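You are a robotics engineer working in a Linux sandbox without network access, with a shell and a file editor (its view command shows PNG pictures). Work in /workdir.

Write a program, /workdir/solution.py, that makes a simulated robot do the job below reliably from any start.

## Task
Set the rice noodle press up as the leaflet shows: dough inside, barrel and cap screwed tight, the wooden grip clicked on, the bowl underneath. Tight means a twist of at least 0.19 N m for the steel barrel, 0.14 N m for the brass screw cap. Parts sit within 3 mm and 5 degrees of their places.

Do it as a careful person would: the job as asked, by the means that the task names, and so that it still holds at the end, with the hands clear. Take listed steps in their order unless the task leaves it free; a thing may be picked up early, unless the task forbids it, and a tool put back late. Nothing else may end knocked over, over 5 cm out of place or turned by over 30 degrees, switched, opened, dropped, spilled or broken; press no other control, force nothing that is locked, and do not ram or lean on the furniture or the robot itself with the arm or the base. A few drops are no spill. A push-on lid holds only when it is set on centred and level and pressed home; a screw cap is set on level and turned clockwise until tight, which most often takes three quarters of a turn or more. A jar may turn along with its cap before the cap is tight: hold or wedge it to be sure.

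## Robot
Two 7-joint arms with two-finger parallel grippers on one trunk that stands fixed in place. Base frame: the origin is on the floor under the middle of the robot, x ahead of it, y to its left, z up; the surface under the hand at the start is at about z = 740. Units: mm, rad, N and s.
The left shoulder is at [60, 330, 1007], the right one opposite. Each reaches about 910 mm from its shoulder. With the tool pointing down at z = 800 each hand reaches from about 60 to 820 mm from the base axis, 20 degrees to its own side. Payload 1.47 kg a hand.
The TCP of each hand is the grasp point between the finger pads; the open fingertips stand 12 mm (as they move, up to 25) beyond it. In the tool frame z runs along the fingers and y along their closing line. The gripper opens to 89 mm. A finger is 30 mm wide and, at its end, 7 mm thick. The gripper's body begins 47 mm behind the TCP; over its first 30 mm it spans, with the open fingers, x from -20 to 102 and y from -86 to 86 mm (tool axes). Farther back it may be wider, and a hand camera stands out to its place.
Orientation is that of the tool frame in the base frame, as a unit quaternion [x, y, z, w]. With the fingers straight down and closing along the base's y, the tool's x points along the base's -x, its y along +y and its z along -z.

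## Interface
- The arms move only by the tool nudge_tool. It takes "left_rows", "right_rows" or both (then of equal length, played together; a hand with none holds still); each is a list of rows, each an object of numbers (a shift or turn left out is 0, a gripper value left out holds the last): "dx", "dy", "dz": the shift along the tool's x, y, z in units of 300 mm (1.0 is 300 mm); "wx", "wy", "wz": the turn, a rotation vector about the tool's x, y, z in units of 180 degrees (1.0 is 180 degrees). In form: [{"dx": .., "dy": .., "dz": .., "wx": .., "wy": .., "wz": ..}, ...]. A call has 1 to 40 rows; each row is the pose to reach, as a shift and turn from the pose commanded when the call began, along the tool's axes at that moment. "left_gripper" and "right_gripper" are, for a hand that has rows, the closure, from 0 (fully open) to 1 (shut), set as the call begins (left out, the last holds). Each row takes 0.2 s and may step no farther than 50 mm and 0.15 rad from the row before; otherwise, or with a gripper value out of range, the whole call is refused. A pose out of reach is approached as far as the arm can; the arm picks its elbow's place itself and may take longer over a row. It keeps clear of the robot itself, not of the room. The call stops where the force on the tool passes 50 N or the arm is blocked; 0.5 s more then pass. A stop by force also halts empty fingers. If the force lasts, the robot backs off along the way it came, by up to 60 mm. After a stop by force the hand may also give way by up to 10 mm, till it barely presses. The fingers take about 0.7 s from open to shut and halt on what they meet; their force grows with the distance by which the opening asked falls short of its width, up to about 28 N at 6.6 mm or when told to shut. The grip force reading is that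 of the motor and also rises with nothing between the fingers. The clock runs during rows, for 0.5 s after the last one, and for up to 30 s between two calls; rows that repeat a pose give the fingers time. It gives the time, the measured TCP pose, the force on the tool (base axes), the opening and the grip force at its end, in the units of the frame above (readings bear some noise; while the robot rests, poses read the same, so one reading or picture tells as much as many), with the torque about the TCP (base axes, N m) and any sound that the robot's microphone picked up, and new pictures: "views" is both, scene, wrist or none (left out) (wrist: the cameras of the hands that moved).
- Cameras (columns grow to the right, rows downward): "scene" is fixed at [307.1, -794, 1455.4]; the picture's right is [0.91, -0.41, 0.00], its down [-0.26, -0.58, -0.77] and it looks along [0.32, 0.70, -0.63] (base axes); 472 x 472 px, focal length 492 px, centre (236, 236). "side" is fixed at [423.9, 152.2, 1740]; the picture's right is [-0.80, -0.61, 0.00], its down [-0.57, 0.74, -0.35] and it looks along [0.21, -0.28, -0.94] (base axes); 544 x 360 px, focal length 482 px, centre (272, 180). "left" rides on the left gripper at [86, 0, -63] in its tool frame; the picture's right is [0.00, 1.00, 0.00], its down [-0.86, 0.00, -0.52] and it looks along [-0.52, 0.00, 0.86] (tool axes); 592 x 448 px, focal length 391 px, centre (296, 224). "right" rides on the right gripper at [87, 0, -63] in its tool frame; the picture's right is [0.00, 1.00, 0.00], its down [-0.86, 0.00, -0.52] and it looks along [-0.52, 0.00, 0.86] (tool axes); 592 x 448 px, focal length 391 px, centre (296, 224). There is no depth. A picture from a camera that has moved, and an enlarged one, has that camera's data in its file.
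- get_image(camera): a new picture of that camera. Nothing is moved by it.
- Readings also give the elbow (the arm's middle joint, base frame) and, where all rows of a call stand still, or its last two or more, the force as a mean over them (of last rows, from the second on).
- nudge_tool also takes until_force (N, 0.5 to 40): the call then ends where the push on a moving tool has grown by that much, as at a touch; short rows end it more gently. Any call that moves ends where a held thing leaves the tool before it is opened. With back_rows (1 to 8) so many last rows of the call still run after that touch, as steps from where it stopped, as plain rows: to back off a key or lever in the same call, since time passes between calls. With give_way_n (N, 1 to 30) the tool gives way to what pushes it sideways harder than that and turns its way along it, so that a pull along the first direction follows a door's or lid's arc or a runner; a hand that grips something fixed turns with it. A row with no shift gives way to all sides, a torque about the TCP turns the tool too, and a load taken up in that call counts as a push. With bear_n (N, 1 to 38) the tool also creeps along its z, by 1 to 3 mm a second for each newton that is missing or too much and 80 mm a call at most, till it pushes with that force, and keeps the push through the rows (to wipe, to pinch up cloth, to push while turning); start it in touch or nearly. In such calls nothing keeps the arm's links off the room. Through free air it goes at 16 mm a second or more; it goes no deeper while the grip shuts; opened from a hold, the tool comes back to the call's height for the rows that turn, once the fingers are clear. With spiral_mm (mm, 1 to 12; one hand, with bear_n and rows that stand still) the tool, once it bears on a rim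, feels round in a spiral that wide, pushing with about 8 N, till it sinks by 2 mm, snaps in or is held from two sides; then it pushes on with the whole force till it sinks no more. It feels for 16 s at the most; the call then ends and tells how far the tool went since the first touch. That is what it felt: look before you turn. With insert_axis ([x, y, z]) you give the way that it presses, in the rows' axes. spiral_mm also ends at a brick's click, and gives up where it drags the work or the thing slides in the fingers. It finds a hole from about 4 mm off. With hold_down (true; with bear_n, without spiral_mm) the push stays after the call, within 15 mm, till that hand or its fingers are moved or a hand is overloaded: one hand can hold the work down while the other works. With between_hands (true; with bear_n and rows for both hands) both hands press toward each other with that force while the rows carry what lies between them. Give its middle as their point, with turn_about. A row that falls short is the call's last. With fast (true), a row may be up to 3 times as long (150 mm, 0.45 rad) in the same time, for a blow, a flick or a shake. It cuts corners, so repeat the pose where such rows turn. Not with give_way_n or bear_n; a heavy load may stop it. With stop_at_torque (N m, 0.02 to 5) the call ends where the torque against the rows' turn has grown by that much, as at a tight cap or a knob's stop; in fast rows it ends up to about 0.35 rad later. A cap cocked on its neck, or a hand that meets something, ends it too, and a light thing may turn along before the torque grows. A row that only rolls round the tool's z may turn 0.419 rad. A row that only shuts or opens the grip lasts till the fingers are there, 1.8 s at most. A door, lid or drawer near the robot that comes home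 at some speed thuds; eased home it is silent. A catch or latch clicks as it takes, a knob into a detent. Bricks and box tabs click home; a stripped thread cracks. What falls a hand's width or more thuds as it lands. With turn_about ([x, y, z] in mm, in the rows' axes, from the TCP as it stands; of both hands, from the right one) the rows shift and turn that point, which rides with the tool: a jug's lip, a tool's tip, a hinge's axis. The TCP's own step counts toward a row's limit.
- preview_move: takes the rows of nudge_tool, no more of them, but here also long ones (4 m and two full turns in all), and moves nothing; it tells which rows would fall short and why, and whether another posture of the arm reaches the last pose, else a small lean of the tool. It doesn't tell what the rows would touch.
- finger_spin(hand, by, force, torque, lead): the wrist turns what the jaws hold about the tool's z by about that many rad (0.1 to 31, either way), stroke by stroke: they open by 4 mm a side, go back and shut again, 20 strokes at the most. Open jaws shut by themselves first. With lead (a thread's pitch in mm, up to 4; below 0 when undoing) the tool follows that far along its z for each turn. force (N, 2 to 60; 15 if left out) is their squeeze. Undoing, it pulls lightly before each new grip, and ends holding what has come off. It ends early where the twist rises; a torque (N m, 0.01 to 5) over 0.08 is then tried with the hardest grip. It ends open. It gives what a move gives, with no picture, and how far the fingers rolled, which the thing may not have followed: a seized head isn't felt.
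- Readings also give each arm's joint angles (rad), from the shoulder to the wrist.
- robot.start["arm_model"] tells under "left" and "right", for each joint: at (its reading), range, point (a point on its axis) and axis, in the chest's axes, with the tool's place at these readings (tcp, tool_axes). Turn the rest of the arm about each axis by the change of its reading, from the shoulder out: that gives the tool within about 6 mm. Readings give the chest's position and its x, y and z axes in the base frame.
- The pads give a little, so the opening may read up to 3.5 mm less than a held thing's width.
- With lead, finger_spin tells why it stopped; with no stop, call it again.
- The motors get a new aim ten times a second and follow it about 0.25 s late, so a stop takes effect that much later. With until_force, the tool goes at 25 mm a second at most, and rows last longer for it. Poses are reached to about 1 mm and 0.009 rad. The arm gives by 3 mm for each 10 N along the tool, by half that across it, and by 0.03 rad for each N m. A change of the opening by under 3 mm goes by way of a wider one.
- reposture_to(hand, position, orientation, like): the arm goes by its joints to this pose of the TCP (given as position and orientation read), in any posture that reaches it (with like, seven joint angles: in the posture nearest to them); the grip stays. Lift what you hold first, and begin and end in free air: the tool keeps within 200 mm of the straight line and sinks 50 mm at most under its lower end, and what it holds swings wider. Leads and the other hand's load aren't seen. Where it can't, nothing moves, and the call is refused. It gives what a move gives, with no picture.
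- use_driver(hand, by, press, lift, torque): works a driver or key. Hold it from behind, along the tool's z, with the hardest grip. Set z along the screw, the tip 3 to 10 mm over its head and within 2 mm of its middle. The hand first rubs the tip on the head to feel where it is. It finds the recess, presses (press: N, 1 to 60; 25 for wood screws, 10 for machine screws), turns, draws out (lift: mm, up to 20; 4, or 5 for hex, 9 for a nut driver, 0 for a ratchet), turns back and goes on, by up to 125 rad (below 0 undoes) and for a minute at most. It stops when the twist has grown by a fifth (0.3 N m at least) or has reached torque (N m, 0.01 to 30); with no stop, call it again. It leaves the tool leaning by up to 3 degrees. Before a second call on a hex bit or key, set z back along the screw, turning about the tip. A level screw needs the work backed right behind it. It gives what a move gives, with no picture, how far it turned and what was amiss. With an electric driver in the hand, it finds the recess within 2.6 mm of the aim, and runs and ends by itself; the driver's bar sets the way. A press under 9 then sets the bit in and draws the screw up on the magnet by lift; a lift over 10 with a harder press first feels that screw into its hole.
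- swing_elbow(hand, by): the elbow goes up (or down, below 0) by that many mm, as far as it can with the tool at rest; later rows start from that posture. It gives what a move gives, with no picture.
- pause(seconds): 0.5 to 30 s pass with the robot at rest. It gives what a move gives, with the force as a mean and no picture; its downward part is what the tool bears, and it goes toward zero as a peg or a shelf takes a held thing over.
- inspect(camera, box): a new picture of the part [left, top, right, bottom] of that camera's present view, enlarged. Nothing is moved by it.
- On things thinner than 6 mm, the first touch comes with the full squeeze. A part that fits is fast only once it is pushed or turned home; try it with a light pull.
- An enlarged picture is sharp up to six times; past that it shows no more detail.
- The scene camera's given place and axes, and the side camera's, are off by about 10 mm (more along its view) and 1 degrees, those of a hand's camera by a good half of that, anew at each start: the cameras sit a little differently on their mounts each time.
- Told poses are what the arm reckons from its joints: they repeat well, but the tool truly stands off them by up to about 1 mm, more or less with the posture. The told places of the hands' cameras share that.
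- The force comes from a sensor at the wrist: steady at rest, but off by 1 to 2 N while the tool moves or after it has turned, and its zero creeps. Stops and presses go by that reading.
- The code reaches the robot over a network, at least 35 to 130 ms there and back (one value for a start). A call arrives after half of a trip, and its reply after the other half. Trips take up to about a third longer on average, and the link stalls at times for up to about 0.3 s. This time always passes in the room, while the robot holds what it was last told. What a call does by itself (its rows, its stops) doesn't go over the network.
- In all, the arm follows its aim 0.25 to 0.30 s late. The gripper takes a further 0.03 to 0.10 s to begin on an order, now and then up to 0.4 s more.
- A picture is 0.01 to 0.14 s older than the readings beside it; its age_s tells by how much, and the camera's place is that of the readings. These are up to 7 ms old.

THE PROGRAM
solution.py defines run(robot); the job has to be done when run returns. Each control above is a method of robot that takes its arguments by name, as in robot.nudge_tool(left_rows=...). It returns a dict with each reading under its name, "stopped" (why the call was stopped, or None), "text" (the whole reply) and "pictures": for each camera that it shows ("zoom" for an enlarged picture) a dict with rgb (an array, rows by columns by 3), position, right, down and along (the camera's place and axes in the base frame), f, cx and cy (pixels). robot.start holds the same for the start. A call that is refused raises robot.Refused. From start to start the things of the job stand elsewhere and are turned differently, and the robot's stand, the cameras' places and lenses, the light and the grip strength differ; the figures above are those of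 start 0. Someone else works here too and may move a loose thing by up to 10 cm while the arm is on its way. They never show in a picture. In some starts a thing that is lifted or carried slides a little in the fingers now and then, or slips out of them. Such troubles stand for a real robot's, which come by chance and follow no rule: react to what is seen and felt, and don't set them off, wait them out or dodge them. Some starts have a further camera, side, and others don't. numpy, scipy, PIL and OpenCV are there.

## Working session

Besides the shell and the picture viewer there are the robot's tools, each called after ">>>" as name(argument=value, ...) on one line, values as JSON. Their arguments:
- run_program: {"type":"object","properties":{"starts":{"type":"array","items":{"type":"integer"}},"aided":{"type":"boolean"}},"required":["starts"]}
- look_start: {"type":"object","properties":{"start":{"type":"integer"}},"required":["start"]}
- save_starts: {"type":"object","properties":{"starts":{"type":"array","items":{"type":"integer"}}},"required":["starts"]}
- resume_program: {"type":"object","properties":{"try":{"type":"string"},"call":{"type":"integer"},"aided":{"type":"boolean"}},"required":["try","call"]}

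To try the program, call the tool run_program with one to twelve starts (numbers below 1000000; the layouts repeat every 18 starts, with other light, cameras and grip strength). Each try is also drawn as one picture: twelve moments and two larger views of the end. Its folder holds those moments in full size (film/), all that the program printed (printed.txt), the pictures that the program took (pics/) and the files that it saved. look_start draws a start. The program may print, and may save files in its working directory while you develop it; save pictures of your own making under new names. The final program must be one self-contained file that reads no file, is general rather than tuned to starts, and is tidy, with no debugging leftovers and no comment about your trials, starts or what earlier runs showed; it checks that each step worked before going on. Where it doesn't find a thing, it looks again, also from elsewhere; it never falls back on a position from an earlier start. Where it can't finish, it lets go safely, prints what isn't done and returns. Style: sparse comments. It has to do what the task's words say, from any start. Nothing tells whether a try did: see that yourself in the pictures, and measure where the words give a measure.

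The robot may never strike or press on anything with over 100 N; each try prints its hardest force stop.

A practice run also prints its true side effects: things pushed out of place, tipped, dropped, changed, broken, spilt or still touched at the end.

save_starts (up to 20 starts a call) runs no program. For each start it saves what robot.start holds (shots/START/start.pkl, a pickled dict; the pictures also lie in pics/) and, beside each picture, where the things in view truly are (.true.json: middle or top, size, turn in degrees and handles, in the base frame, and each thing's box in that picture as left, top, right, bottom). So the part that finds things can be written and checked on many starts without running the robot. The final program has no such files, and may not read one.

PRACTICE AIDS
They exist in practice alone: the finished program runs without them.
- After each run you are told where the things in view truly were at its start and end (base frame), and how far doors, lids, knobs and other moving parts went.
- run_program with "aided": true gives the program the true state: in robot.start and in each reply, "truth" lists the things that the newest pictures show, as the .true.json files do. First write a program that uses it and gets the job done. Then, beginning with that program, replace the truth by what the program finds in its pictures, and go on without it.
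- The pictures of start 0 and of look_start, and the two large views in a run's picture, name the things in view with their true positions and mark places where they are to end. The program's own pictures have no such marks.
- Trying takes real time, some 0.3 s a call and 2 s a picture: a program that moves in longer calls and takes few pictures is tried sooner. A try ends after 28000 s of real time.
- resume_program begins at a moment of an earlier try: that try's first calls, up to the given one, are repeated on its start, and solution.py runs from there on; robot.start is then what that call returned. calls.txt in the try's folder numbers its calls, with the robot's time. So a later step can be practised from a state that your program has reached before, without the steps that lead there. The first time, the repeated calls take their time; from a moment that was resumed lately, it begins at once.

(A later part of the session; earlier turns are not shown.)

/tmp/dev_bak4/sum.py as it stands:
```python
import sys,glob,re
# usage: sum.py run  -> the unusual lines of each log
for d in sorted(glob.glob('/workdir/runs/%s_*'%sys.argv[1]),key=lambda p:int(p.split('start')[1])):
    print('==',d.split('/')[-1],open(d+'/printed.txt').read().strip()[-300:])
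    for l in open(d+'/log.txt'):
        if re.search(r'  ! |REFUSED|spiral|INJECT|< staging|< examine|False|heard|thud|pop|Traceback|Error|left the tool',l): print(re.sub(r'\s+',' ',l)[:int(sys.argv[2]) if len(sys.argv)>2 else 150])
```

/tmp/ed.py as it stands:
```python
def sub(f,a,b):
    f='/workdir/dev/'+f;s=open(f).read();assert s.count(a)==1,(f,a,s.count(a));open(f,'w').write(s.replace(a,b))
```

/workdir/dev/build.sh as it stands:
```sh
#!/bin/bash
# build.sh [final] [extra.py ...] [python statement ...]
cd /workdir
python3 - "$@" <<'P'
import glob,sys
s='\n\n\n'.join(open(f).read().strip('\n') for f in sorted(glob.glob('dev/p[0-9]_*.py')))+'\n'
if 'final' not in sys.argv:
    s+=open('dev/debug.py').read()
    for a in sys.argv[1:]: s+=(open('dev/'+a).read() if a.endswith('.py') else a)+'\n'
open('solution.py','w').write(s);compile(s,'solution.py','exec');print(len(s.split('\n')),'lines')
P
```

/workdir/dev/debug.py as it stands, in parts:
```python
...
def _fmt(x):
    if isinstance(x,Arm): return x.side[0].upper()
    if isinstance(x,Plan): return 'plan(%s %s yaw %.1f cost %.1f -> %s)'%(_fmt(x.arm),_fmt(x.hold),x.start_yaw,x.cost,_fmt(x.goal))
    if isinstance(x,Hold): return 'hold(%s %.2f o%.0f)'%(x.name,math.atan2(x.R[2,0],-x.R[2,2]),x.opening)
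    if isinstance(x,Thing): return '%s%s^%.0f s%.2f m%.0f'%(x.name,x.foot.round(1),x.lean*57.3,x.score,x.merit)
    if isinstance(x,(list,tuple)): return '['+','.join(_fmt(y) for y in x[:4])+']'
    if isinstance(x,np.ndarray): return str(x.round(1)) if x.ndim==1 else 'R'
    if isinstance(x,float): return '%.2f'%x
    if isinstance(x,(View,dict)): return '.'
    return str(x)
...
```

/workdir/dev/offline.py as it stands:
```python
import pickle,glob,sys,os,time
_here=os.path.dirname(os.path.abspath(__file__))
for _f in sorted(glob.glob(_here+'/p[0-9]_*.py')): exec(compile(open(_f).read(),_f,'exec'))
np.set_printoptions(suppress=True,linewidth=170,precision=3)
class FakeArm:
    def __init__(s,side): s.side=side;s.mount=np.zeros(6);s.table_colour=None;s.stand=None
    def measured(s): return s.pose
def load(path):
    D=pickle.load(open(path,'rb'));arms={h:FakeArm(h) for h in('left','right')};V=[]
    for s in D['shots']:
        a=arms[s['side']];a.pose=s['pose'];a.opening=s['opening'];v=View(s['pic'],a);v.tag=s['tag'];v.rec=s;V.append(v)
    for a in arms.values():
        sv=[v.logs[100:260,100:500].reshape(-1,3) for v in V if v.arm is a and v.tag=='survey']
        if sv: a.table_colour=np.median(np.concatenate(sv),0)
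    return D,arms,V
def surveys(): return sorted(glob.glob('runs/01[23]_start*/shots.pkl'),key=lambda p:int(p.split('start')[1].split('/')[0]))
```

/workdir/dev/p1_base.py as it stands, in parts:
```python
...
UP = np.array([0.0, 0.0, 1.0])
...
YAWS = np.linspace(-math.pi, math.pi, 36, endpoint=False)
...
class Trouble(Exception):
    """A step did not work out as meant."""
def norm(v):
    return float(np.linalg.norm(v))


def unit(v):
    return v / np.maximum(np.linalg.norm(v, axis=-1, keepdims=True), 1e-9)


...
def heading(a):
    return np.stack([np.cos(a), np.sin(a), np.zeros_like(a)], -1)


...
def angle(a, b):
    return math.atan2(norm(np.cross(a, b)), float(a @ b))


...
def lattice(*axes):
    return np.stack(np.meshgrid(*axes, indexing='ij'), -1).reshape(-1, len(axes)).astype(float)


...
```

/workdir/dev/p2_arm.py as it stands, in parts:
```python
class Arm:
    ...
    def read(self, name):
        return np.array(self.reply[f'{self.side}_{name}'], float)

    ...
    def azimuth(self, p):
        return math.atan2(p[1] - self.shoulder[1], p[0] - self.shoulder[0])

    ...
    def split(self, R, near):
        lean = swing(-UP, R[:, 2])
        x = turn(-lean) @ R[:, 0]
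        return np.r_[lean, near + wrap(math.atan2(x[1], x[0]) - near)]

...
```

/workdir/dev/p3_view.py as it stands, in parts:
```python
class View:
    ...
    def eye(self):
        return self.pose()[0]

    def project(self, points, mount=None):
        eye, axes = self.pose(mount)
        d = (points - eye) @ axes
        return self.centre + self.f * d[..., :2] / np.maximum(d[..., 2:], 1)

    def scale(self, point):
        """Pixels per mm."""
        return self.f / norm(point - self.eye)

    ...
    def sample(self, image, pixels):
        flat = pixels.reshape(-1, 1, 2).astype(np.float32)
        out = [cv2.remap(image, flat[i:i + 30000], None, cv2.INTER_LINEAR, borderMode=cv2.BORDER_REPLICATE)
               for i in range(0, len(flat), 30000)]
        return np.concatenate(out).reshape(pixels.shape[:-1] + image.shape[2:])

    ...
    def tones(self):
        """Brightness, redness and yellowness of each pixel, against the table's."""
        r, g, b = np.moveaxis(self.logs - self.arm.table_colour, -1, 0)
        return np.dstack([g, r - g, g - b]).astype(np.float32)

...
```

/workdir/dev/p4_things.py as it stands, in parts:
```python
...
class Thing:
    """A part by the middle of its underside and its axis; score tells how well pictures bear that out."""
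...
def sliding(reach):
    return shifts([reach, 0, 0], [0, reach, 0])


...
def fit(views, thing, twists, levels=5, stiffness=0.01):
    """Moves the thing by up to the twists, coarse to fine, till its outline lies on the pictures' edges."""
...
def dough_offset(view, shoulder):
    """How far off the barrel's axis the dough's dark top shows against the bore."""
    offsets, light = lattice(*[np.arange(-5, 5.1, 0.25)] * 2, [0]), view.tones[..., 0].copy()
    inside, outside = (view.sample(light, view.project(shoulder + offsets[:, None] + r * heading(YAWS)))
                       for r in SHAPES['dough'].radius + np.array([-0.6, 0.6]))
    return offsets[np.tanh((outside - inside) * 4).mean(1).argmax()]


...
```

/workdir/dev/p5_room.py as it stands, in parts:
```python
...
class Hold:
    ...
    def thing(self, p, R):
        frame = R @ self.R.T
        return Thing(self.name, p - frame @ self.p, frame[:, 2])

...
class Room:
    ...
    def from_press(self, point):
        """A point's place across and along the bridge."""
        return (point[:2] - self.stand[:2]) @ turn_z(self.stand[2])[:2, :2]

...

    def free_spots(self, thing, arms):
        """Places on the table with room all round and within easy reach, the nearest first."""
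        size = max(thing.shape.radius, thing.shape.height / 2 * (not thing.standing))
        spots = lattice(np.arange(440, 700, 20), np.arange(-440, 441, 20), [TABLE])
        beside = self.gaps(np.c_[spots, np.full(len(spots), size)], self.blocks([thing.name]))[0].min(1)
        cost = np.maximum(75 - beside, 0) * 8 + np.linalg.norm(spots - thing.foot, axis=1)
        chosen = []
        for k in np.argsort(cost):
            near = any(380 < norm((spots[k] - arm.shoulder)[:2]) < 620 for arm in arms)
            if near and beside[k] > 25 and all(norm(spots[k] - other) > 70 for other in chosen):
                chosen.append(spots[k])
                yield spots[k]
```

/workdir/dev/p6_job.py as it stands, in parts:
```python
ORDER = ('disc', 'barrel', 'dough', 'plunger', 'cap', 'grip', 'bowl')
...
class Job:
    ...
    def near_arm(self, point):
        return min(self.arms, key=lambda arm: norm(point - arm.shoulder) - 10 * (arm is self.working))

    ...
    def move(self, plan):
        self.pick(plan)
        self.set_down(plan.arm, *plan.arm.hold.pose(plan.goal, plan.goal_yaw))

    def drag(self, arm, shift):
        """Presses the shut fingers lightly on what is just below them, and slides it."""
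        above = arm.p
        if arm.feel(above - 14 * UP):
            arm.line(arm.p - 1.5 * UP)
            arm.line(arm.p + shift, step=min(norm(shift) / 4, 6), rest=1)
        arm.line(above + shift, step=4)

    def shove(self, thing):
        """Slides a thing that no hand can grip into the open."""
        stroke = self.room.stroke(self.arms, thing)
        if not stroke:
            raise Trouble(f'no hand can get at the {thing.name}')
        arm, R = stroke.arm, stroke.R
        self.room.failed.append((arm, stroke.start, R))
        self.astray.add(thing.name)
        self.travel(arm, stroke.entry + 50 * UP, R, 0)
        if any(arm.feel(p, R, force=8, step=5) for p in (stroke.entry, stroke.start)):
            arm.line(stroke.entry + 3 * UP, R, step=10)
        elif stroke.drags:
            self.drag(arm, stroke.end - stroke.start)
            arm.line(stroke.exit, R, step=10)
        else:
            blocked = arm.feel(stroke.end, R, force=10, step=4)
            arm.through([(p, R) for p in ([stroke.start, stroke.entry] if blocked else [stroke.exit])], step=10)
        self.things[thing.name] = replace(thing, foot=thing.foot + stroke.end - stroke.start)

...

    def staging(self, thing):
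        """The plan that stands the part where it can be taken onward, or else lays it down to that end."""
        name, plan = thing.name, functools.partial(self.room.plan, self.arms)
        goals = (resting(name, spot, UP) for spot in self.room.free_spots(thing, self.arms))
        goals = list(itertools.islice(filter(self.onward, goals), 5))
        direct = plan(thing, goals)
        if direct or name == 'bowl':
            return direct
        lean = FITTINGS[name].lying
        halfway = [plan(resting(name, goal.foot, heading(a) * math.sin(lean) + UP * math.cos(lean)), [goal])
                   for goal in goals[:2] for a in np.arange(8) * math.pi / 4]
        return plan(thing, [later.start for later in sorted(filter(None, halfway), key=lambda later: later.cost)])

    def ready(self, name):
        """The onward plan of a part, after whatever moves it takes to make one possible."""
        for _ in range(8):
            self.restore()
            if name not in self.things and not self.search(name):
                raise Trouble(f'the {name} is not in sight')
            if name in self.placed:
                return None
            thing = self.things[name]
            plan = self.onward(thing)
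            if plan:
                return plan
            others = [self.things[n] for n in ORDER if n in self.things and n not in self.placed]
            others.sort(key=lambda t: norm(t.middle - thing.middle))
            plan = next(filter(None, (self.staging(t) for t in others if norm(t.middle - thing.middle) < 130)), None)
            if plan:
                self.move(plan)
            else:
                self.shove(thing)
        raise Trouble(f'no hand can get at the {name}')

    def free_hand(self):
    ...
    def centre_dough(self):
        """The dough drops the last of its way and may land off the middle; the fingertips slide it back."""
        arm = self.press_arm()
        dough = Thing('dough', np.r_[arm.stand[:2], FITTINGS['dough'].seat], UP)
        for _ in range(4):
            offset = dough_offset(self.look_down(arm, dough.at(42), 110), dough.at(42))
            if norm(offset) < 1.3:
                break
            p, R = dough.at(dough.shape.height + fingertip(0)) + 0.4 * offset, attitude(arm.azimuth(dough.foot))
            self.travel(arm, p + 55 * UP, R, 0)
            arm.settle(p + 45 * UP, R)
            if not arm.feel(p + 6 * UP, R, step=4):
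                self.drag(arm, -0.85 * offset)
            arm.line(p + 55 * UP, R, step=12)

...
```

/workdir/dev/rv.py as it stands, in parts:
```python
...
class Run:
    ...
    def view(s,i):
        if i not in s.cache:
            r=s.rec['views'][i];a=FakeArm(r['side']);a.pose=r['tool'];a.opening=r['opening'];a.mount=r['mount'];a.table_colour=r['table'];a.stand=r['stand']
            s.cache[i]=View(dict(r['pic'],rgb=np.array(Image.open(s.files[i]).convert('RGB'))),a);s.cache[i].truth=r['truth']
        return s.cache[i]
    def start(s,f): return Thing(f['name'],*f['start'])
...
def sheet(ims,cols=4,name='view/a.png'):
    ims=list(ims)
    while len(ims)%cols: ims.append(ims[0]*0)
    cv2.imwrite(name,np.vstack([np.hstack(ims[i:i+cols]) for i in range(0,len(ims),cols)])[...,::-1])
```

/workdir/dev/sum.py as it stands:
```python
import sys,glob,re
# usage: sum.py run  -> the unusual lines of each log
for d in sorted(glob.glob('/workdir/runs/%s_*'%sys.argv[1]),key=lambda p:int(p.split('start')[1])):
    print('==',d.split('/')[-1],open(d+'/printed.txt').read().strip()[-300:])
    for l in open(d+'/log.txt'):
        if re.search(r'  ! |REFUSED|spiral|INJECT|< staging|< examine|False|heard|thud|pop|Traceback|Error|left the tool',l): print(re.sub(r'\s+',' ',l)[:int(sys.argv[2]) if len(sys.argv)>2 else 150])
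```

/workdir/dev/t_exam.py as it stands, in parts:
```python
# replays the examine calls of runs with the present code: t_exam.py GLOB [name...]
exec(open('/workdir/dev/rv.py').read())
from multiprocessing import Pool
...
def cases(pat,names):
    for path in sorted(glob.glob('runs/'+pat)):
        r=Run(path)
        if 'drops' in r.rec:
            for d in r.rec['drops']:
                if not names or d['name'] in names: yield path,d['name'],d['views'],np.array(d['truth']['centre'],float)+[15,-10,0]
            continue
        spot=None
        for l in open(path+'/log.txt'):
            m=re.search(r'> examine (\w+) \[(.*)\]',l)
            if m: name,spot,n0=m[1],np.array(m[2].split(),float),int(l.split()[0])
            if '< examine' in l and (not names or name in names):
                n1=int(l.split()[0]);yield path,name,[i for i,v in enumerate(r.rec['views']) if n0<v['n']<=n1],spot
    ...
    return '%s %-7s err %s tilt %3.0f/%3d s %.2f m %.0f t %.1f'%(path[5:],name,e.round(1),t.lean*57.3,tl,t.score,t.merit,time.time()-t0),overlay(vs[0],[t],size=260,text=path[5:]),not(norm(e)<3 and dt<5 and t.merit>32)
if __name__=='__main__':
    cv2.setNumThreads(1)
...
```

View /workdir/view/a.png

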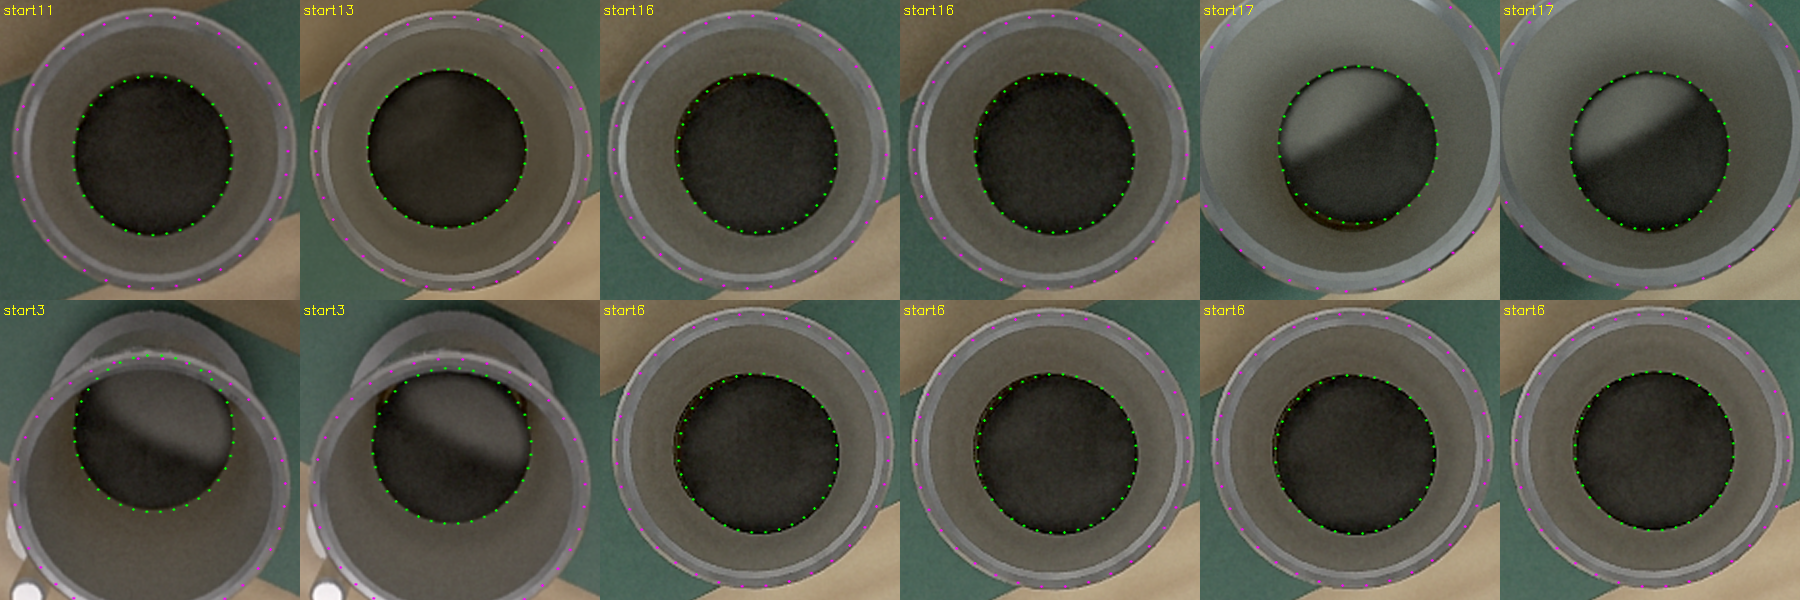

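```bash
cd /workdir; python3 - <<'E'
exec(open('/tmp/ed.py').read())
sub('p6_job.py','if norm(offset) < 1.3:','if norm(offset) < 1.1:')
sub('p6_job.py','self.drag(arm, -0.85 * offset)','self.drag(arm, -0.9 * offset - 0.5 * unit(offset))')
sub('p5_room.py','''    def free_spots(self, thing, arms):
        """Places on the table with room all round and within easy reach, the nearest first."""''','''    def free_spots(self, thing, arms, shun=None):
        """Places within easy reach, with room all round and not before the bridge; the nearest first."""''')
sub('p5_room.py','''        cost = np.maximum(75 - beside, 0) * 8''','''        beside = np.minimum(beside, abs(self.from_press(spots)[:, 1]) - 50 - size)
        if shun is not None:
            beside = np.minimum(beside, np.linalg.norm(spots - shun, axis=1) - 130)
        cost = np.maximum(75 - beside, 0) * 8''')
sub('p5_room.py','return (point[:2] - self.stand[:2]) @','return (point[..., :2] - self.stand[:2]) @')
sub('p6_job.py','def staging(self, thing):','def staging(self, thing, shun=None):')
sub('p6_job.py','self.room.free_spots(thing, self.arms))','self.room.free_spots(thing, self.arms, shun))')
sub('p6_job.py','''            others = [self.things[n] for n in ORDER if n in self.things and n not in self.placed]
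            others.sort(key=lambda t: norm(t.middle - thing.middle))
            plan = next(filter(None, (self.staging(t) for t in others if norm(t.middle - thing.middle) < 130)), None)
            if plan:
                self.move(plan)
            else:
                self.shove(thing)
        raise Trouble(f'no hand can get at the {name}')
''','''            plan = self.staging(thing) or self.clearing(thing, 110, tried)
            stroke = None if plan else self.room.stroke(self.arms, thing)
            if stroke:
                self.shove(thing, stroke)
                continue
            plan = plan or self.clearing(thing, 260, tried)
            if not plan:
                break
            self.move(plan)
        raise Trouble(f'no hand can get at the {name}')
''')
sub('p6_job.py','''    def ready(self, name):
        """The onward plan of a part, after whatever moves it takes to make one possible."""
        for _ in range(8):
''','''    def clearing(self, thing, within, tried):
        """The plan that takes away a neighbour of the part, those on the robot's side first."""
        approach = thing.middle - 30 * heading(self.near_arm(thing.middle).azimuth(thing.middle))
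        others = [t for name, t in self.things.items() if name in ORDER and name not in self.placed | tried]
        for other in sorted(others, key=lambda t: norm(t.middle - approach)):
            if norm(other.middle - approach) < within:
                tried.add(other.name)
                plan = self.staging(other, thing.middle)
                if plan:
                    return plan
        return None

    def ready(self, name):
        """The onward plan of a part, after whatever moves it takes to make one possible."""
        tried = {name}
        for _ in range(10):
''')
sub('p6_job.py','''    def shove(self, thing):
        """Slides a thing that no hand can grip into the open."""
        stroke = self.room.stroke(self.arms, thing)
        if not stroke:
            raise Trouble(f'no hand can get at the {thing.name}')
''','''    def shove(self, thing, stroke):
        """Slides a thing that no hand can grip into the open."""
''')
sub('debug.py',"    if isinstance(x,Hold):","    if isinstance(x,Stroke): return 'stroke(%s lean %.2f %s->%s drag %s w%.0f)'%(_fmt(x.arm),angle(-UP,x.R[:,2]),x.start.round(),x.end.round(),x.drags,x.worth)\n    if isinstance(x,Hold):")
E
dev/build.sh; cat /tmp/t14.py | head -30
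```

```text
1796 lines
__name__='x';exec(open('/tmp/t13.py').read())
name=sys.argv[1];y0=float(sys.argv[2]);J=job(y0)
for n in ORDER[:ORDER.index(name)]: J.note_placed(n)
goals=[resting(name,np.array([500,y0+d,TABLE]),UP) for d in (-100,100)]
for x in range(745,660,-10):
  for y in (0,35):
    t=J.things[name]=Thing(name,np.array([x,y+y0,TABLE],float),UP);out='';t0=time.time()
    for k in range(4):
        if J.onward(t) or J.room.plan(J.arms,t,goals): out+=' OK';break
        s=J.room.stroke(J.arms,t)
        if not s: out+=' STUCK';break
        d=s.end-s.start;d=d-unit(d)*5*(not s.drags);t=J.things[name]=replace(t,foot=t.foot+d);out+=' %s%s(%d,%d)'%(s.arm.side[0],'PD'[s.drags],*t.foot[:2])
    print(name,x,y,out,'%.0fs'%(time.time()-t0),flush=True)
```

>>> run_program(starts=[9,8,2,18,19,20,21,22], aided=true)

```text
start 9: the program ran to its end; ended at 473 s after 194 calls; force stops 0; side effects: none; picture: runs/028_start9/film.png
truly, at the start (base frame, mm): brass noodle disc middle [726.0, 187.0, 748.0], turned 50.0 degrees; roll of rice dough middle [640.0, 479.0, 762.0], turned 22.0 degrees; press plunger middle [510.0, -72.0, 782.0], turned -3.0 degrees; blue-rimmed rice bowl middle [748.0, -130.0, 763.0], turned -105.0 degrees; steel barrel middle [568.0, 198.0, 787.0], turned -118.0 degrees; brass screw cap middle [503.0, 66.0, 750.0], turned 106.0 degrees; wooden palm grip middle [752.0, 280.0, 759.0], turned 52.0 degrees; blue dough plate middle [730.0, 410.0, 742.0], turned -90.0 degrees
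truly, at the end (base frame, mm): brass noodle disc middle [650.0, 201.0, 833.0], turned 41.0 degrees; roll of rice dough middle [651.0, 202.0, 863.0], turned -6.0 degrees; press plunger middle [650.0, 201.0, 928.0], turned 28.0 degrees; blue-rimmed rice bowl middle [650.0, 201.0, 763.0], turned -130.0 degrees; steel barrel middle [650.0, 200.0, 873.0], turned -118.0 degrees; brass screw cap middle [650.0, 200.0, 919.0], turned 127.0 degrees; wooden palm grip middle [650.0, 201.0, 978.0], turned 53.0 degrees
t 473 calls 194

start 8: the program ran to its end; ended at 508 s after 225 calls; force stops 0; side effects: none; picture: runs/028_start8/film.png
truly, at the start (base frame, mm): brass noodle disc middle [749.0, 332.0, 748.0], turned -84.0 degrees; roll of rice dough middle [449.0, 480.0, 762.0], turned -111.0 degrees; press plunger middle [807.0, 58.0, 782.0], turned 71.0 degrees; blue-rimmed rice bowl middle [573.0, -87.0, 763.0], turned -176.0 degrees; steel barrel middle [585.0, 311.0, 787.0], turned -159.0 degrees; brass screw cap middle [598.0, 96.0, 750.0], turned 76.0 degrees; wooden palm grip middle [769.0, 178.0, 759.0], turned 171.0 degrees
truly, at the end (base frame, mm): brass noodle disc middle [649.0, 300.0, 833.0], turned -83.0 degrees; roll of rice dough middle [649.0, 300.0, 863.0], turned -135.0 degrees; press plunger middle [650.0, 300.0, 928.0], turned 91.0 degrees; blue-rimmed rice bowl middle [649.0, 300.0, 763.0], turned -152.0 degrees; steel barrel middle [650.0, 300.0, 873.0], turned -159.0 degrees; brass screw cap middle [650.0, 300.0, 919.0], turned 100.0 degrees; wooden palm grip middle [650.0, 300.0, 978.0], turned -122.0 degrees
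t 508 calls 225

start 2: the program ran to its end; ended at 637 s after 247 calls; force stops 0; side effects: none; picture: runs/028_start2/film.png
truly, at the start (base frame, mm): brass noodle disc middle [461.0, 244.0, 748.0], turned 25.0 degrees; roll of rice dough middle [642.0, 142.0, 758.0], turned -178.0 degrees; press plunger middle [524.0, -118.0, 782.0], turned -159.0 degrees; blue-rimmed rice bowl middle [624.0, -447.0, 763.0], turned -151.0 degrees; steel barrel middle [691.0, 334.0, 787.0], turned 164.0 degrees; brass screw cap middle [596.0, -263.0, 750.0], turned -106.0 degrees; wooden palm grip middle [917.0, -286.0, 759.0], turned -123.0 degrees; blue dough plate middle [638.0, 228.0, 742.0], turned -99.0 degrees
truly, at the end (base frame, mm): brass noodle disc middle [651.0, 1.0, 833.0], turned 4.0 degrees; roll of rice dough middle [649.0, 1.0, 863.0], turned -146.0 degrees; press plunger middle [650.0, -1.0, 928.0], turned -149.0 degrees; blue-rimmed rice bowl middle [649.0, 0.0, 763.0], turned -116.0 degrees; steel barrel middle [650.0, 0.0, 873.0], turned 124.0 degrees; brass screw cap middle [650.0, 0.0, 919.0], turned -76.0 degrees; wooden palm grip middle [650.0, -1.0, 978.0], turned -53.0 degrees
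t 637 calls 247

start 18: the program ran to its end; ended at 458 s after 186 calls; force stops 0; side effects: none; picture: runs/028_start18/film.png
truly, at the start (base frame, mm): brass noodle disc middle [627.0, 175.0, 748.0], turned 116.0 degrees; roll of rice dough middle [578.0, 65.0, 762.0], turned -31.0 degrees; press plunger middle [763.0, -221.0, 782.0], turned 112.0 degrees; blue-rimmed rice bowl middle [719.0, -451.0, 763.0], turned 0.0 degrees; steel barrel middle [540.0, -122.0, 787.0], turned 165.0 degrees; brass screw cap middle [577.0, -393.0, 750.0], turned -145.0 degrees; wooden palm grip middle [780.0, -91.0, 759.0], turned 36.0 degrees
truly, at the end (base frame, mm): brass noodle disc middle [651.0, -100.0, 833.0], turned 96.0 degrees; roll of rice dough middle [650.0, -99.0, 863.0], turned -61.0 degrees; press plunger middle [651.0, -99.0, 928.0], turned 122.0 degrees; blue-rimmed rice bowl middle [650.0, -100.0, 763.0], turned 21.0 degrees; steel barrel middle [650.0, -100.0, 873.0], turned 165.0 degrees; brass screw cap middle [650.0, -100.0, 919.0], turned -118.0 degrees; wooden palm grip middle [651.0, -99.0, 978.0], turned -14.0 degrees
t 458 calls 186

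start 19: the program ran to its end; ended at 466 s after 183 calls; force stops 0; side effects: none; picture: runs/028_start19/film.png
truly, at the start (base frame, mm): brass noodle disc middle [602.0, 243.0, 748.0], turned -72.0 degrees; roll of rice dough middle [730.0, 235.0, 767.0], turned 62.0 degrees; press plunger middle [554.0, -175.0, 782.0], turned 103.0 degrees; blue-rimmed rice bowl middle [579.0, -435.0, 763.0], turned -19.0 degrees; steel barrel middle [714.0, 20.0, 787.0], turned -141.0 degrees; brass screw cap middle [635.0, -169.0, 750.0], turned -151.0 degrees; wooden palm grip middle [758.0, -81.0, 759.0], turned 15.0 degrees; blue dough plate middle [752.0, 200.0, 742.0], turned -99.0 degrees
truly, at the end (base frame, mm): brass noodle disc middle [650.0, 1.0, 833.0], turned -91.0 degrees; roll of rice dough middle [649.0, 1.0, 863.0], turned 37.0 degrees; press plunger middle [651.0, 0.0, 928.0], turned 123.0 degrees; blue-rimmed rice bowl middle [651.0, 1.0, 763.0], turned 2.0 degrees; steel barrel middle [650.0, 0.0, 873.0], turned 178.0 degrees; brass screw cap middle [650.0, 0.0, 919.0], turned -131.0 degrees; wooden palm grip middle [651.0, 0.0, 978.0], turned 36.0 degrees
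t 466 calls 183

start 20: the program ran to its end; ended at 573 s after 233 calls; force stops 0; side effects: none; picture: runs/028_start20/film.png
truly, at the start (base frame, mm): brass noodle disc middle [461.0, 244.0, 748.0], turned 25.0 degrees; roll of rice dough middle [642.0, 142.0, 758.0], turned -178.0 degrees; press plunger middle [524.0, -118.0, 782.0], turned -159.0 degrees; blue-rimmed rice bowl middle [624.0, -447.0, 763.0], turned -151.0 degrees; steel barrel middle [691.0, 334.0, 787.0], turned 164.0 degrees; brass screw cap middle [596.0, -263.0, 750.0], turned -106.0 degrees; wooden palm grip middle [917.0, -286.0, 759.0], turned -123.0 degrees; blue dough plate middle [638.0, 228.0, 742.0], turned -99.0 degrees
truly, at the end (base frame, mm): brass noodle disc middle [650.0, 1.0, 833.0], turned 4.0 degrees; roll of rice dough middle [651.0, 1.0, 863.0], turned -136.0 degrees; press plunger middle [650.0, 1.0, 928.0], turned -149.0 degrees; blue-rimmed rice bowl middle [650.0, 0.0, 763.0], turned -116.0 degrees; steel barrel middle [650.0, 0.0, 873.0], turned 134.0 degrees; brass screw cap middle [650.0, 0.0, 919.0], turned -75.0 degrees; wooden palm grip middle [650.0, 1.0, 978.0], turned -53.0 degrees
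t 572 calls 233

start 21: the program ran to its end; ended at 547 s after 215 calls; force stops 0; side effects: none; picture: runs/028_start21/film.png
truly, at the start (base frame, mm): brass noodle disc middle [624.0, 123.0, 748.0], turned 127.0 degrees; roll of rice dough middle [774.0, 199.0, 765.0], turned 97.0 degrees; press plunger middle [579.0, -39.0, 782.0], turned -41.0 degrees; blue-rimmed rice bowl middle [711.0, -368.0, 763.0], turned 12.0 degrees; steel barrel middle [755.0, 60.0, 787.0], turned 100.0 degrees; brass screw cap middle [624.0, -233.0, 750.0], turned -109.0 degrees; wooden palm grip middle [480.0, -19.0, 759.0], turned 47.0 degrees; blue dough plate middle [721.0, 216.0, 742.0], turned -96.0 degrees
truly, at the end (base frame, mm): brass noodle disc middle [649.0, -50.0, 833.0], turned 106.0 degrees; roll of rice dough middle [649.0, -50.0, 863.0], turned 62.0 degrees; press plunger middle [650.0, -49.0, 928.0], turned -61.0 degrees; blue-rimmed rice bowl middle [649.0, -50.0, 763.0], turned 30.0 degrees; steel barrel middle [650.0, -50.0, 873.0], turned 70.0 degrees; brass screw cap middle [650.0, -50.0, 919.0], turned -89.0 degrees; wooden palm grip middle [650.0, -49.0, 978.0], turned 27.0 degrees
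t 546 calls 215

start 22: the program ran to its end; ended at 550 s after 220 calls; force stops 0; side effects: none; picture: runs/028_start22/film.png
truly, at the start (base frame, mm): brass noodle disc middle [754.0, 9.0, 748.0], turned 159.0 degrees; roll of rice dough middle [736.0, -77.0, 762.0], turned 82.0 degrees; press plunger middle [704.0, -304.0, 782.0], turned 88.0 degrees; blue-rimmed rice bowl middle [774.0, -421.0, 763.0], turned 125.0 degrees; steel barrel middle [661.0, 216.0, 787.0], turned 179.0 degrees; brass screw cap middle [547.0, -321.0, 750.0], turned -87.0 degrees; wooden palm grip middle [766.0, -228.0, 759.0], turned -96.0 degrees; blue dough plate middle [730.0, 110.0, 742.0], turned -90.0 degrees
truly, at the end (base frame, mm): brass noodle disc middle [651.0, -100.0, 833.0], turned 119.0 degrees; roll of rice dough middle [650.0, -100.0, 863.0], turned 93.0 degrees; press plunger middle [651.0, -100.0, 928.0], turned 108.0 degrees; blue-rimmed rice bowl middle [651.0, -100.0, 763.0], turned 154.0 degrees; steel barrel middle [650.0, -100.0, 873.0], turned 139.0 degrees; brass screw cap middle [650.0, -100.0, 919.0], turned -67.0 degrees; wooden palm grip middle [651.0, -100.0, 978.0], turned -86.0 degrees
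t 550 calls 220
```

```bash
cd /workdir; python3 dev/sum.py 028 150 | grep -v "! fit_part\|! insert"; python3 /tmp/t17.py 028 | cut -c1-200
```

```text
== 028_start2 t 637 calls 247
 38 96.3 < examine dough[639.3 163.4 758.3]^90 s0.97 m63 | err [-1.7 -1.1 0.4] tilt 90 age 0 
 38 96.3 < staging plan(L hold(dough -0.72 o51) yaw -1.5 cost 3.5 -> dough[500. 140. 740.]^0 s0.00 m0) 
 52 134.4 ! set_down the dough is not where it was 
 52 134.4 ! ready the dough is not where it was 
 61 152.5 < examine dough[499.7 140.3 740.2]^0 s0.76 m48 | err [-1.3 0.3 0.7] tilt 180 age 0 
 61 152.5 < staging plan(R hold(grip 1.08 o63) yaw 0.3 cost 6.0 -> grip[ 500. -360. 740.]^0 s0.00 m0) 
 198 522.6 ! pick the bowl is not where it was 
 198 522.6 ! place_bowl the bowl is not where it was 
 207 541.0 < examine bowl[ 603.1 -451. 740.6]^0 s0.90 m172 | err [0.1 0. 1.1] tilt 0 age 0 
== 028_start8 t 508 calls 225
 39 91.2 < examine dough[448.5 480.2 741. ]^0 s0.64 m44 | err [-0.5 0.2 1.5] tilt 0 age 0 
 160 390.7 stop: row 10 (left hand): the held thing left the tool [749.9, 266.3, 955.0] [0.3, 0.2, 2.6] 0.0 
 170 407.7 < examine grip[733.6 216.7 741.2]^0 s0.94 m66 | err [0.6 0.7 1.2] tilt 0 age 0 
== 028_start9 t 473 calls 194
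 39 93.5 < examine dough[640.1 478.4 740.6]^0 s0.91 m61 | err [ 0.1 -0.6 1.1] tilt 0 age 0 
== 028_start18 t 458 calls 186
 39 91.0 < examine dough[577.4 65.2 740.5]^0 s0.72 m49 | err [-0.6 0.2 1. ] tilt 0 age 0 
== 028_start19 t 466 calls 183
 38 94.9 < examine dough[730.2 234.8 745.6]^0 s0.93 m78 | err [ 0.2 -0.2 1.1] tilt 0 age 0 
== 028_start20 t 572 calls 233
 38 93.8 < examine dough[642.1 119.1 758.8]^90 s0.97 m67 | err [-0.8 -0.4 1. ] tilt 90 age 0 
 38 93.8 < staging plan(L hold(dough -0.72 o51) yaw -1.5 cost 3.5 -> dough[500. 140. 740.]^0 s0.00 m0) 
 52 130.2 < staging plan(R hold(grip 1.08 o63) yaw 0.3 cost 5.8 -> grip[ 500. -360. 740.]^0 s0.00 m0) 
 187 469.4 ! pick the bowl is not where it was 
 187 469.4 ! place_bowl the bowl is not where it was 
 196 486.7 < examine bowl[ 601.8 -451.4 740.9]^0 s0.90 m186 | err [-0.2 -0.4 1.4] tilt 0 age 0 
== 028_start21 t 546 calls 215
 39 96.0 < examine dough[768.5 200.3 744.5]^14 s0.91 m74 | err [-0.1 -0.1 1.2] tilt 14 age 0 
 39 96.0 < staging plan(L hold(dough 0.36 o51) yaw -0.2 cost 1.5 -> dough[640. 340. 740.]^0 s0.00 m0) 
== 028_start22 t 550 calls 220
 42 108.5 < examine dough[736. -77.4 740.6]^0 s0.91 m66 | err [ 0. -0.4 1.1] tilt 0 age 0 
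 42 108.5 < staging plan(R hold(dough 0.24 o51) yaw 0.2 cost 1.2 -> dough[580. 100. 740.]^0 s0.00 m0) 
028_start18 []
    true (0.0, 1.0) seen [0.5  0.75] stand [0.6 0.6] eye [  2.  -1. 170.]
028_start19 []
    true (-1.0, 1.0) seen [-0.25  0.25] stand [0.6 0.5] eye [ -1.   1. 171.]
028_start2 [' 136 353.1 > drag L [-0.6 1.8 -0. ]', ' 137 355.0 stop: row 7 (left hand): touch [649.6, -1.2, 910.0] [0.0, -0.1, 0.6] 0.0']
    true (1.0, -1.0) seen [ 0.5 -1.5] stand [-0.9 -0.2] eye [  0.   0. 111.]
    true (-1.0, 1.0) seen [-1.  0.] stand [-0.9 -0.2] eye [ -0.   0. 110.]
028_start20 []
    true (1.0, 1.0) seen [0.75 0.25] stand [-0.2  0.4] eye [ -0.  -1. 171.]
028_start21 [' 124 323.1 > drag R [-2. -0.9 -0. ]', ' 125 324.9 stop: row 6 (right hand): touch [650.9, -49.8, 910.3] [-0.3, -0.2, 0.6] 0.0']
    true (1.0, 0.0) seen [1.75 0.75] stand [-0.4  0. ] eye [-48. -22.  97.]
    true (-1.0, 0.0) seen [-0.5  -0.25] stand [-0.4  0. ] eye [-49. -23.  96.]
028_start22 []
    true (0.0, 0.0) seen [0.25 0.  ] stand [-0.1  0.2] eye [ -1.   1. 171.]
028_start8 [' 107 253.5 > drag L [-1.8 0.3 -0. ]', ' 108 255.2 stop: row 6 (left hand): touch [650.6, 300.0, 910.3] [0.0, -0.1, 0.0] 0.0']
    true (0.0, -1.0) seen [ 1.5  -0.25] stand [-0.4  0.2] eye [ -0.   1. 111.]
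    true (-2.0, 0.0) seen [-0.5  0. ] stand [-0.4  0.2] eye [ -1.  -0. 111.]
028_start9 [' 102 259.8 > drag L [-0. -1.8 -0. ]', ' 103 261.6 stop: row 6 (left hand): touch [649.6, 200.5, 909.7] [-0.4, 0.1, 0.6] 0.0']
    true (0.0, 3.0) seen [0.  1.5] stand [-0.2 -0. ] eye [  1.   0. 171.]
    true (1.0, 2.0) seen [0.25 0.75] stand [-0.2 -0. ] eye [  0.   0. 170.]
```

```bash
cd /workdir; cat > /tmp/t18.py <<'E'
import sys,re
exec(open('/workdir/dev/rv.py').read())
def cases(pats):
  for pat in pats:
    for path in sorted(glob.glob('runs/%s_*'%pat)):
        r=Run(path);log=open(path+'/log.txt').read().split('\n')
        k=[i for i,l in enumerate(log) if '> centre_dough' in l]
        if not k: continue
        n0=int(log[k[0]].split()[0]);n1=[int(l.split()[0]) for l in log[k[0]:] if '> fit_part' in l][0]
        for i,v in enumerate(r.rec['views']):
            if n0<v['n']<=n1:
                t=v['truth'].get('dough');yield path,r.view(i),np.array([t['centre'][0]-650,t['centre'][1]-round(t['centre'][1]/50)*50])
if __name__=='__main__':
  ims=[]
  for path,vv,tr in cases(sys.argv[1:]):
    sh=np.r_[vv.arm.stand[:2],883];o=dough_offset(vv,sh);S=380
    c=vv.project(sh);half=vv.scale(sh)*27;kk=S/2/half;M=np.array([[kk,0,S/2-kk*c[0]],[0,kk,S/2-kk*c[1]]])
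    g=vv.rgb/np.exp(vv.arm.table_colour)*np.exp(vv.arm.table_colour.mean())
    im=cv2.warpAffine((255*np.clip(cv2.GaussianBlur(vv.rgb,(0,0),.6)/90,0,1)**.6).astype(np.uint8),M,(S,S),flags=cv2.INTER_CUBIC)
    y0=round(vv.arm.stand[1]/50)*50
    for P,col in((sh+o+18*heading(YAWS[::2]),(0,255,0)),(np.r_[tr+[650,y0],883]+18*heading(YAWS[1::2]),(255,0,255))):
        for u in (vv.project(P)-c)*kk+S/2: cv2.circle(im,(int(u[0]*16),int(u[1]*16)),14,col,-1,cv2.LINE_AA,4)
    cv2.putText(im,path[5:]+str(tr),(3,14),0,.45,(255,255,0),1);ims.append(im)
  sheet(ims[-8:],4)
E
python3 /tmp/t18.py 028
```

```text
(no output)
```

View /workdir/view/a.png

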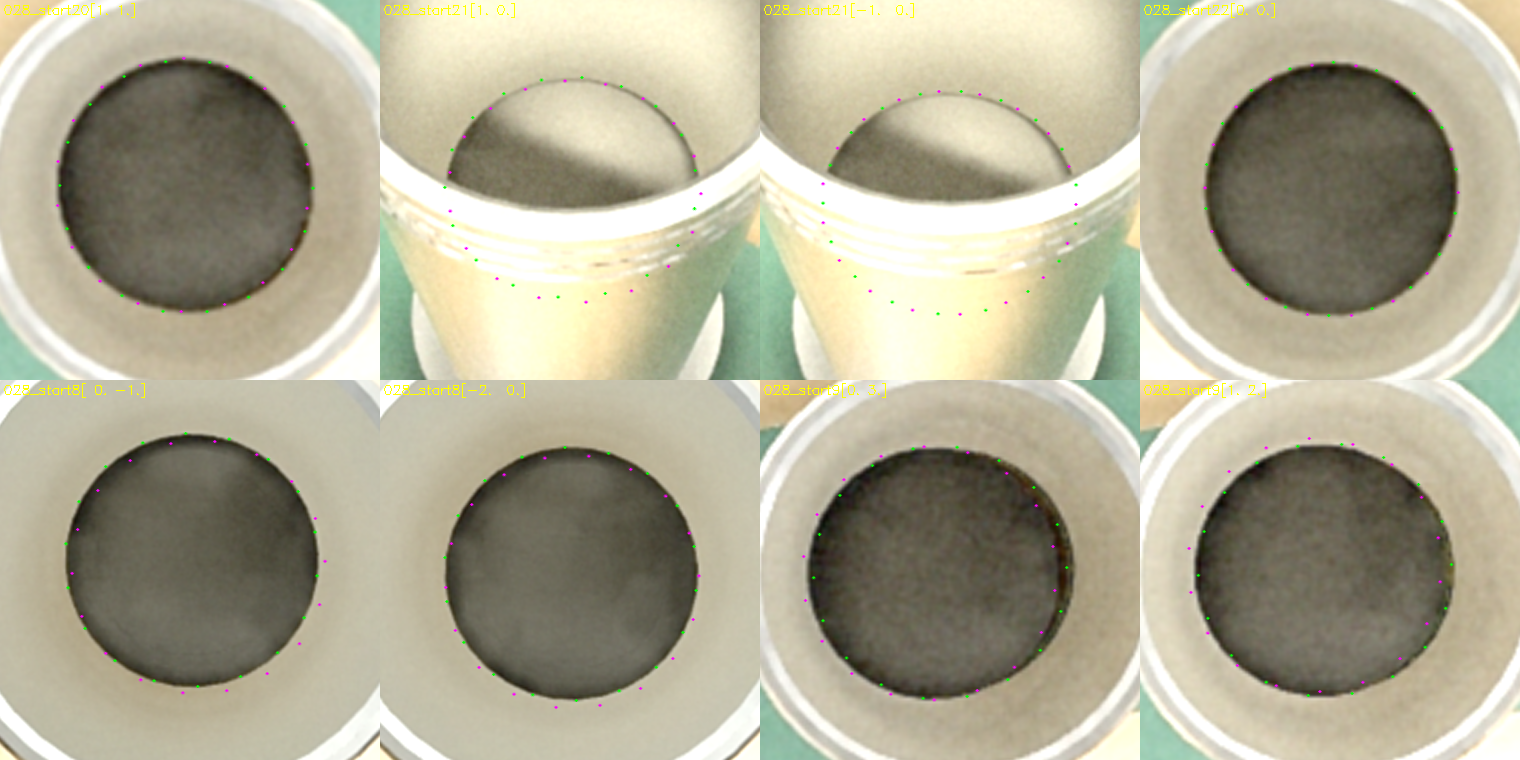

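```bash
cd /workdir; cat > /tmp/t19.py <<'E'
__name__='x';exec(open('/tmp/t18.py').read())
C=list(cases(['026','027','028']))
def off(view,sh,k,w,g,R=18):
    offsets=lattice(*[np.arange(-5,5.1,.25)]*2,[0]);im=view.tones@np.float32([1,k,k])
    a,b=(view.sample(im,view.project(sh+offsets[:,None]+r*heading(YAWS))) for r in R+np.array([-w,w]))
    return offsets[np.tanh((b-a)*g).mean(1).argmax()]
D=[]
for path,v,tr in C:
    b=Thing('barrel',np.r_[v.arm.stand[:2],826],UP);s=fit([v],b,sliding(3));D.append((s.foot-b.foot)[:2])
    y0=round(v.arm.stand[1]/50)*50
    print(path[5:],tr,'barrel seen',(s.foot[:2]-[650,y0]).round(1),'s %.2f'%s.score,'old',off(v,np.r_[v.arm.stand[:2],883],0,.6,4)[:2],'new',(off(v,np.r_[v.arm.stand[:2],883],1.5,.6,4)[:2]-D[-1]).round(1),round(v.eye[2]-883))
for k,w,g,R in itertools.product((0,1,2,3),(.4,.6),(4,10),(18,17.7)):
    e=np.array([off(v,np.r_[v.arm.stand[:2],883],k,w,g,R)[:2]-tr for _,v,tr in C]);e2=e-D
    print(k,w,g,R,'abs rms %.2f max %.1f | rel rms %.2f max %.1f'%(np.sqrt((e**2).mean()),np.linalg.norm(e,axis=1).max(),np.sqrt((e2**2).mean()),np.linalg.norm(e2,axis=1).max()))
E
python3 /tmp/t19.py
```

```text
026_start0 [ 3. -3.] barrel seen [ 0.2 -0.4] s 0.57 old [ 2.25 -3.  ] new [ 2.8 -2.7] 170
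026_start0 [1. 0.] barrel seen [ 0.6 -0.5] s 0.50 old [ 1.   -0.75] new [ 0.6 -0.8] 170
026_start1 [ 0. -1.] barrel seen [0.3 0.8] s 0.53 old [ 0.   -0.75] new [-0.2 -0.6] 170
026_start10 [3. 0.] barrel seen [0.9 0.5] s 0.52 old [ 3.  -0.5] new [ 2.7 -0.5] 110
026_start10 [0. 1.] barrel seen [0.7 0.5] s 0.48 old [0.25 0.5 ] new [-0.2  0.3] 110
026_start5 [-3. -1.] barrel seen [0.4 2.4] s 0.48 old [-3.  0.] new [-2.9 -0.8] 171
026_start5 [-1. -1.] barrel seen [0.4 2.2] s 0.45 old [-1.   -0.25] new [-0.6 -1.1] 170
026_start8 [ 0. -1.] barrel seen [0.8 0.1] s 0.50 old [ 1.5 -1.5] new [ 0.3 -1.6] 110
026_start8 [-1.  0.] barrel seen [ 0.7 -0. ] s 0.49 old [ 0.  -0.5] new [-1.1 -0.2] 110
027_start11 [-2.  1.] barrel seen [0.5 0.4] s 0.51 old [-1.25  0.  ] new [-1.9  0.6] 171
027_start13 [0. 1.] barrel seen [0.9 0.5] s 0.54 old [0.75 0.5 ] new [0.2 0.5] 171
027_start16 [-2. -1.] barrel seen [ 0.4 -0.9] s 0.51 old [-1.25 -1.  ] new [-2.9 -1.2] 171
027_start16 [-2.  0.] barrel seen [ 0.6 -1. ] s 0.51 old [-1.  -0.5] new [-1.8 -0.5] 170
027_start17 [ 0. -2.] barrel seen [0.7 0.6] s 0.50 old [ 0.5  -2.25] new [ 0.2 -2.1] 110
027_start17 [0. 0.] barrel seen [0.8 0.6] s 0.50 old [0.25 0.  ] new [-0.2  0.2] 110
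027_start3 [4. 1.] barrel seen [0.7 0.6] s 0.54 old [3.5  0.75] new [3.5 0.8] 167
027_start3 [1. 0.] barrel seen [0.7 0.6] s 0.55 old [0.75 0.  ] new [0.8 0.2] 167
027_start6 [-2. -1.] barrel seen [0.6 0.6] s 0.51 old [-1.25 -1.25] new [-2.2 -1.3] 171
027_start6 [-2. -1.] barrel seen [0.6 0.6] s 0.51 old [-1.25 -1.  ] new [-1.9 -1.1] 170
027_start6 [-2.  0.] barrel seen [0.6 0.8] s 0.51 old [-1.25 -0.5 ] new [-1.9 -0.8] 171
027_start6 [-1.  0.] barrel seen [0.8 0.6] s 0.51 old [-0.5  -0.75] new [-1.1 -0.8] 170
027_start7 [-1. -1.] barrel seen [-0.5  0.9] s 0.52 old [-0.75 -1.  ] new [-0.9 -0.8] 171
028_start18 [0. 1.] barrel seen [1. 1.] s 0.53 old [0.5  0.75] new [0.1 0.4] 170
028_start19 [-1.  1.] barrel seen [1.3 0.3] s 0.58 old [-0.25  0.25] new [-1.   0.4] 171
028_start2 [ 1. -1.] barrel seen [-0.7 -0.5] s 0.49 old [ 0.5 -1.5] new [ 0.2 -1.2] 111
028_start2 [-1.  1.] barrel seen [-0.8 -0.6] s 0.49 old [-1.  0.] new [-1.2  0.4] 110
028_start20 [1. 1.] barrel seen [-0.1  0.2] s 0.58 old [0.75 0.25] new [0.8 0.4] 171
028_start21 [1. 0.] barrel seen [-0.5  0.3] s 0.51 old [1.75 0.75] new [ 2.3 -0. ] 97
028_start21 [-1.  0.] barrel seen [-0.6  0. ] s 0.55 old [-0.5  -0.25] new [-0.1  0. ] 96
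028_start22 [0. 0.] barrel seen [0.1 0.7] s 0.52 old [0.25 0.  ] new [ 0.1 -0.6] 171
028_start8 [ 0. -1.] barrel seen [0.8 0.8] s 0.50 old [ 1.5  -0.25] new [ 0.3 -0.9] 111
028_start8 [-2.  0.] barrel seen [0.7 0.8] s 0.50 old [-0.5  0. ] new [-1.6 -0.6] 111
028_start9 [0. 3.] barrel seen [-0.4 -0.4] s 0.57 old [0.  1.5] new [0.2 1.9] 171
028_start9 [1. 2.] barrel seen [-0.4 -0.6] s 0.54 old [0.25 0.75] new [0.4 1.3] 170
0 0.4 4 18 abs rms 0.65 max 1.7 | rel rms 0.43 max 1.1
0 0.4 4 17.7 abs rms 0.63 max 1.6 | rel rms 0.45 max 1.1
0 0.4 10 18 abs rms 0.65 max 1.6 | rel rms 0.45 max 1.1
0 0.4 10 17.7 abs rms 0.64 max 1.6 | rel rms 0.45 max 1.1
0 0.6 4 18 abs rms 0.66 max 1.7 | rel rms 0.44 max 1.1
0 0.6 4 17.7 abs rms 0.67 max 1.6 | rel rms 0.50 max 1.6
0 0.6 10 18 abs rms 0.65 max 1.6 | rel rms 0.49 max 1.1
0 0.6 10 17.7 abs rms 0.70 max 1.6 | rel rms 0.54 max 1.6
1 0.4 4 18 abs rms 0.64 max 1.7 | rel rms 0.42 max 0.9
1 0.4 4 17.7 abs rms 0.64 max 1.6 | rel rms 0.46 max 1.4
1 0.4 10 18 abs rms 0.68 max 1.7 | rel rms 0.45 max 1.1
1 0.4 10 17.7 abs rms 0.66 max 1.6 | rel rms 0.49 max 1.6
1 0.6 4 18 abs rms 0.66 max 1.7 | rel rms 0.44 max 1.1
1 0.6 4 17.7 abs rms 0.67 max 1.7 | rel rms 0.49 max 1.6
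1 0.6 10 18 abs rms 0.68 max 1.7 | rel rms 0.50 max 1.6
1 0.6 10 17.7 abs rms 0.69 max 2.0 | rel rms 0.54 max 2.0
2 0.4 4 18 abs rms 0.62 max 1.7 | rel rms 0.42 max 0.9
2 0.4 4 17.7 abs rms 0.63 max 1.7 | rel rms 0.45 max 1.4
2 0.4 10 18 abs rms 0.65 max 1.7 | rel rms 0.46 max 1.6
2 0.4 10 17.7 abs rms 0.68 max 1.9 | rel rms 0.50 max 1.9
2 0.6 4 18 abs rms 0.64 max 1.7 | rel rms 0.44 max 1.3
2 0.6 4 17.7 abs rms 0.66 max 1.7 | rel rms 0.48 max 1.7
2 0.6 10 18 abs rms 0.66 max 1.9 | rel rms 0.50 max 1.9
2 0.6 10 17.7 abs rms 0.68 max 1.9 | rel rms 0.52 max 1.9
3 0.4 4 18 abs rms 0.63 max 1.7 | rel rms 0.43 max 1.4
3 0.4 4 17.7 abs rms 0.64 max 1.7 | rel rms 0.45 max 1.7
3 0.4 10 18 abs rms 0.67 max 2.0 | rel rms 0.48 max 2.0
3 0.4 10 17.7 abs rms 0.66 max 1.9 | rel rms 0.48 max 1.9
3 0.6 4 18 abs rms 0.65 max 2.0 | rel rms 0.47 max 2.0
3 0.6 4 17.7 abs rms 0.65 max 1.7 | rel rms 0.47 max 1.7
3 0.6 10 18 abs rms 0.66 max 2.0 | rel rms 0.49 max 2.0
3 0.6 10 17.7 abs rms 0.72 max 2.4 | rel rms 0.59 max 2.6
```

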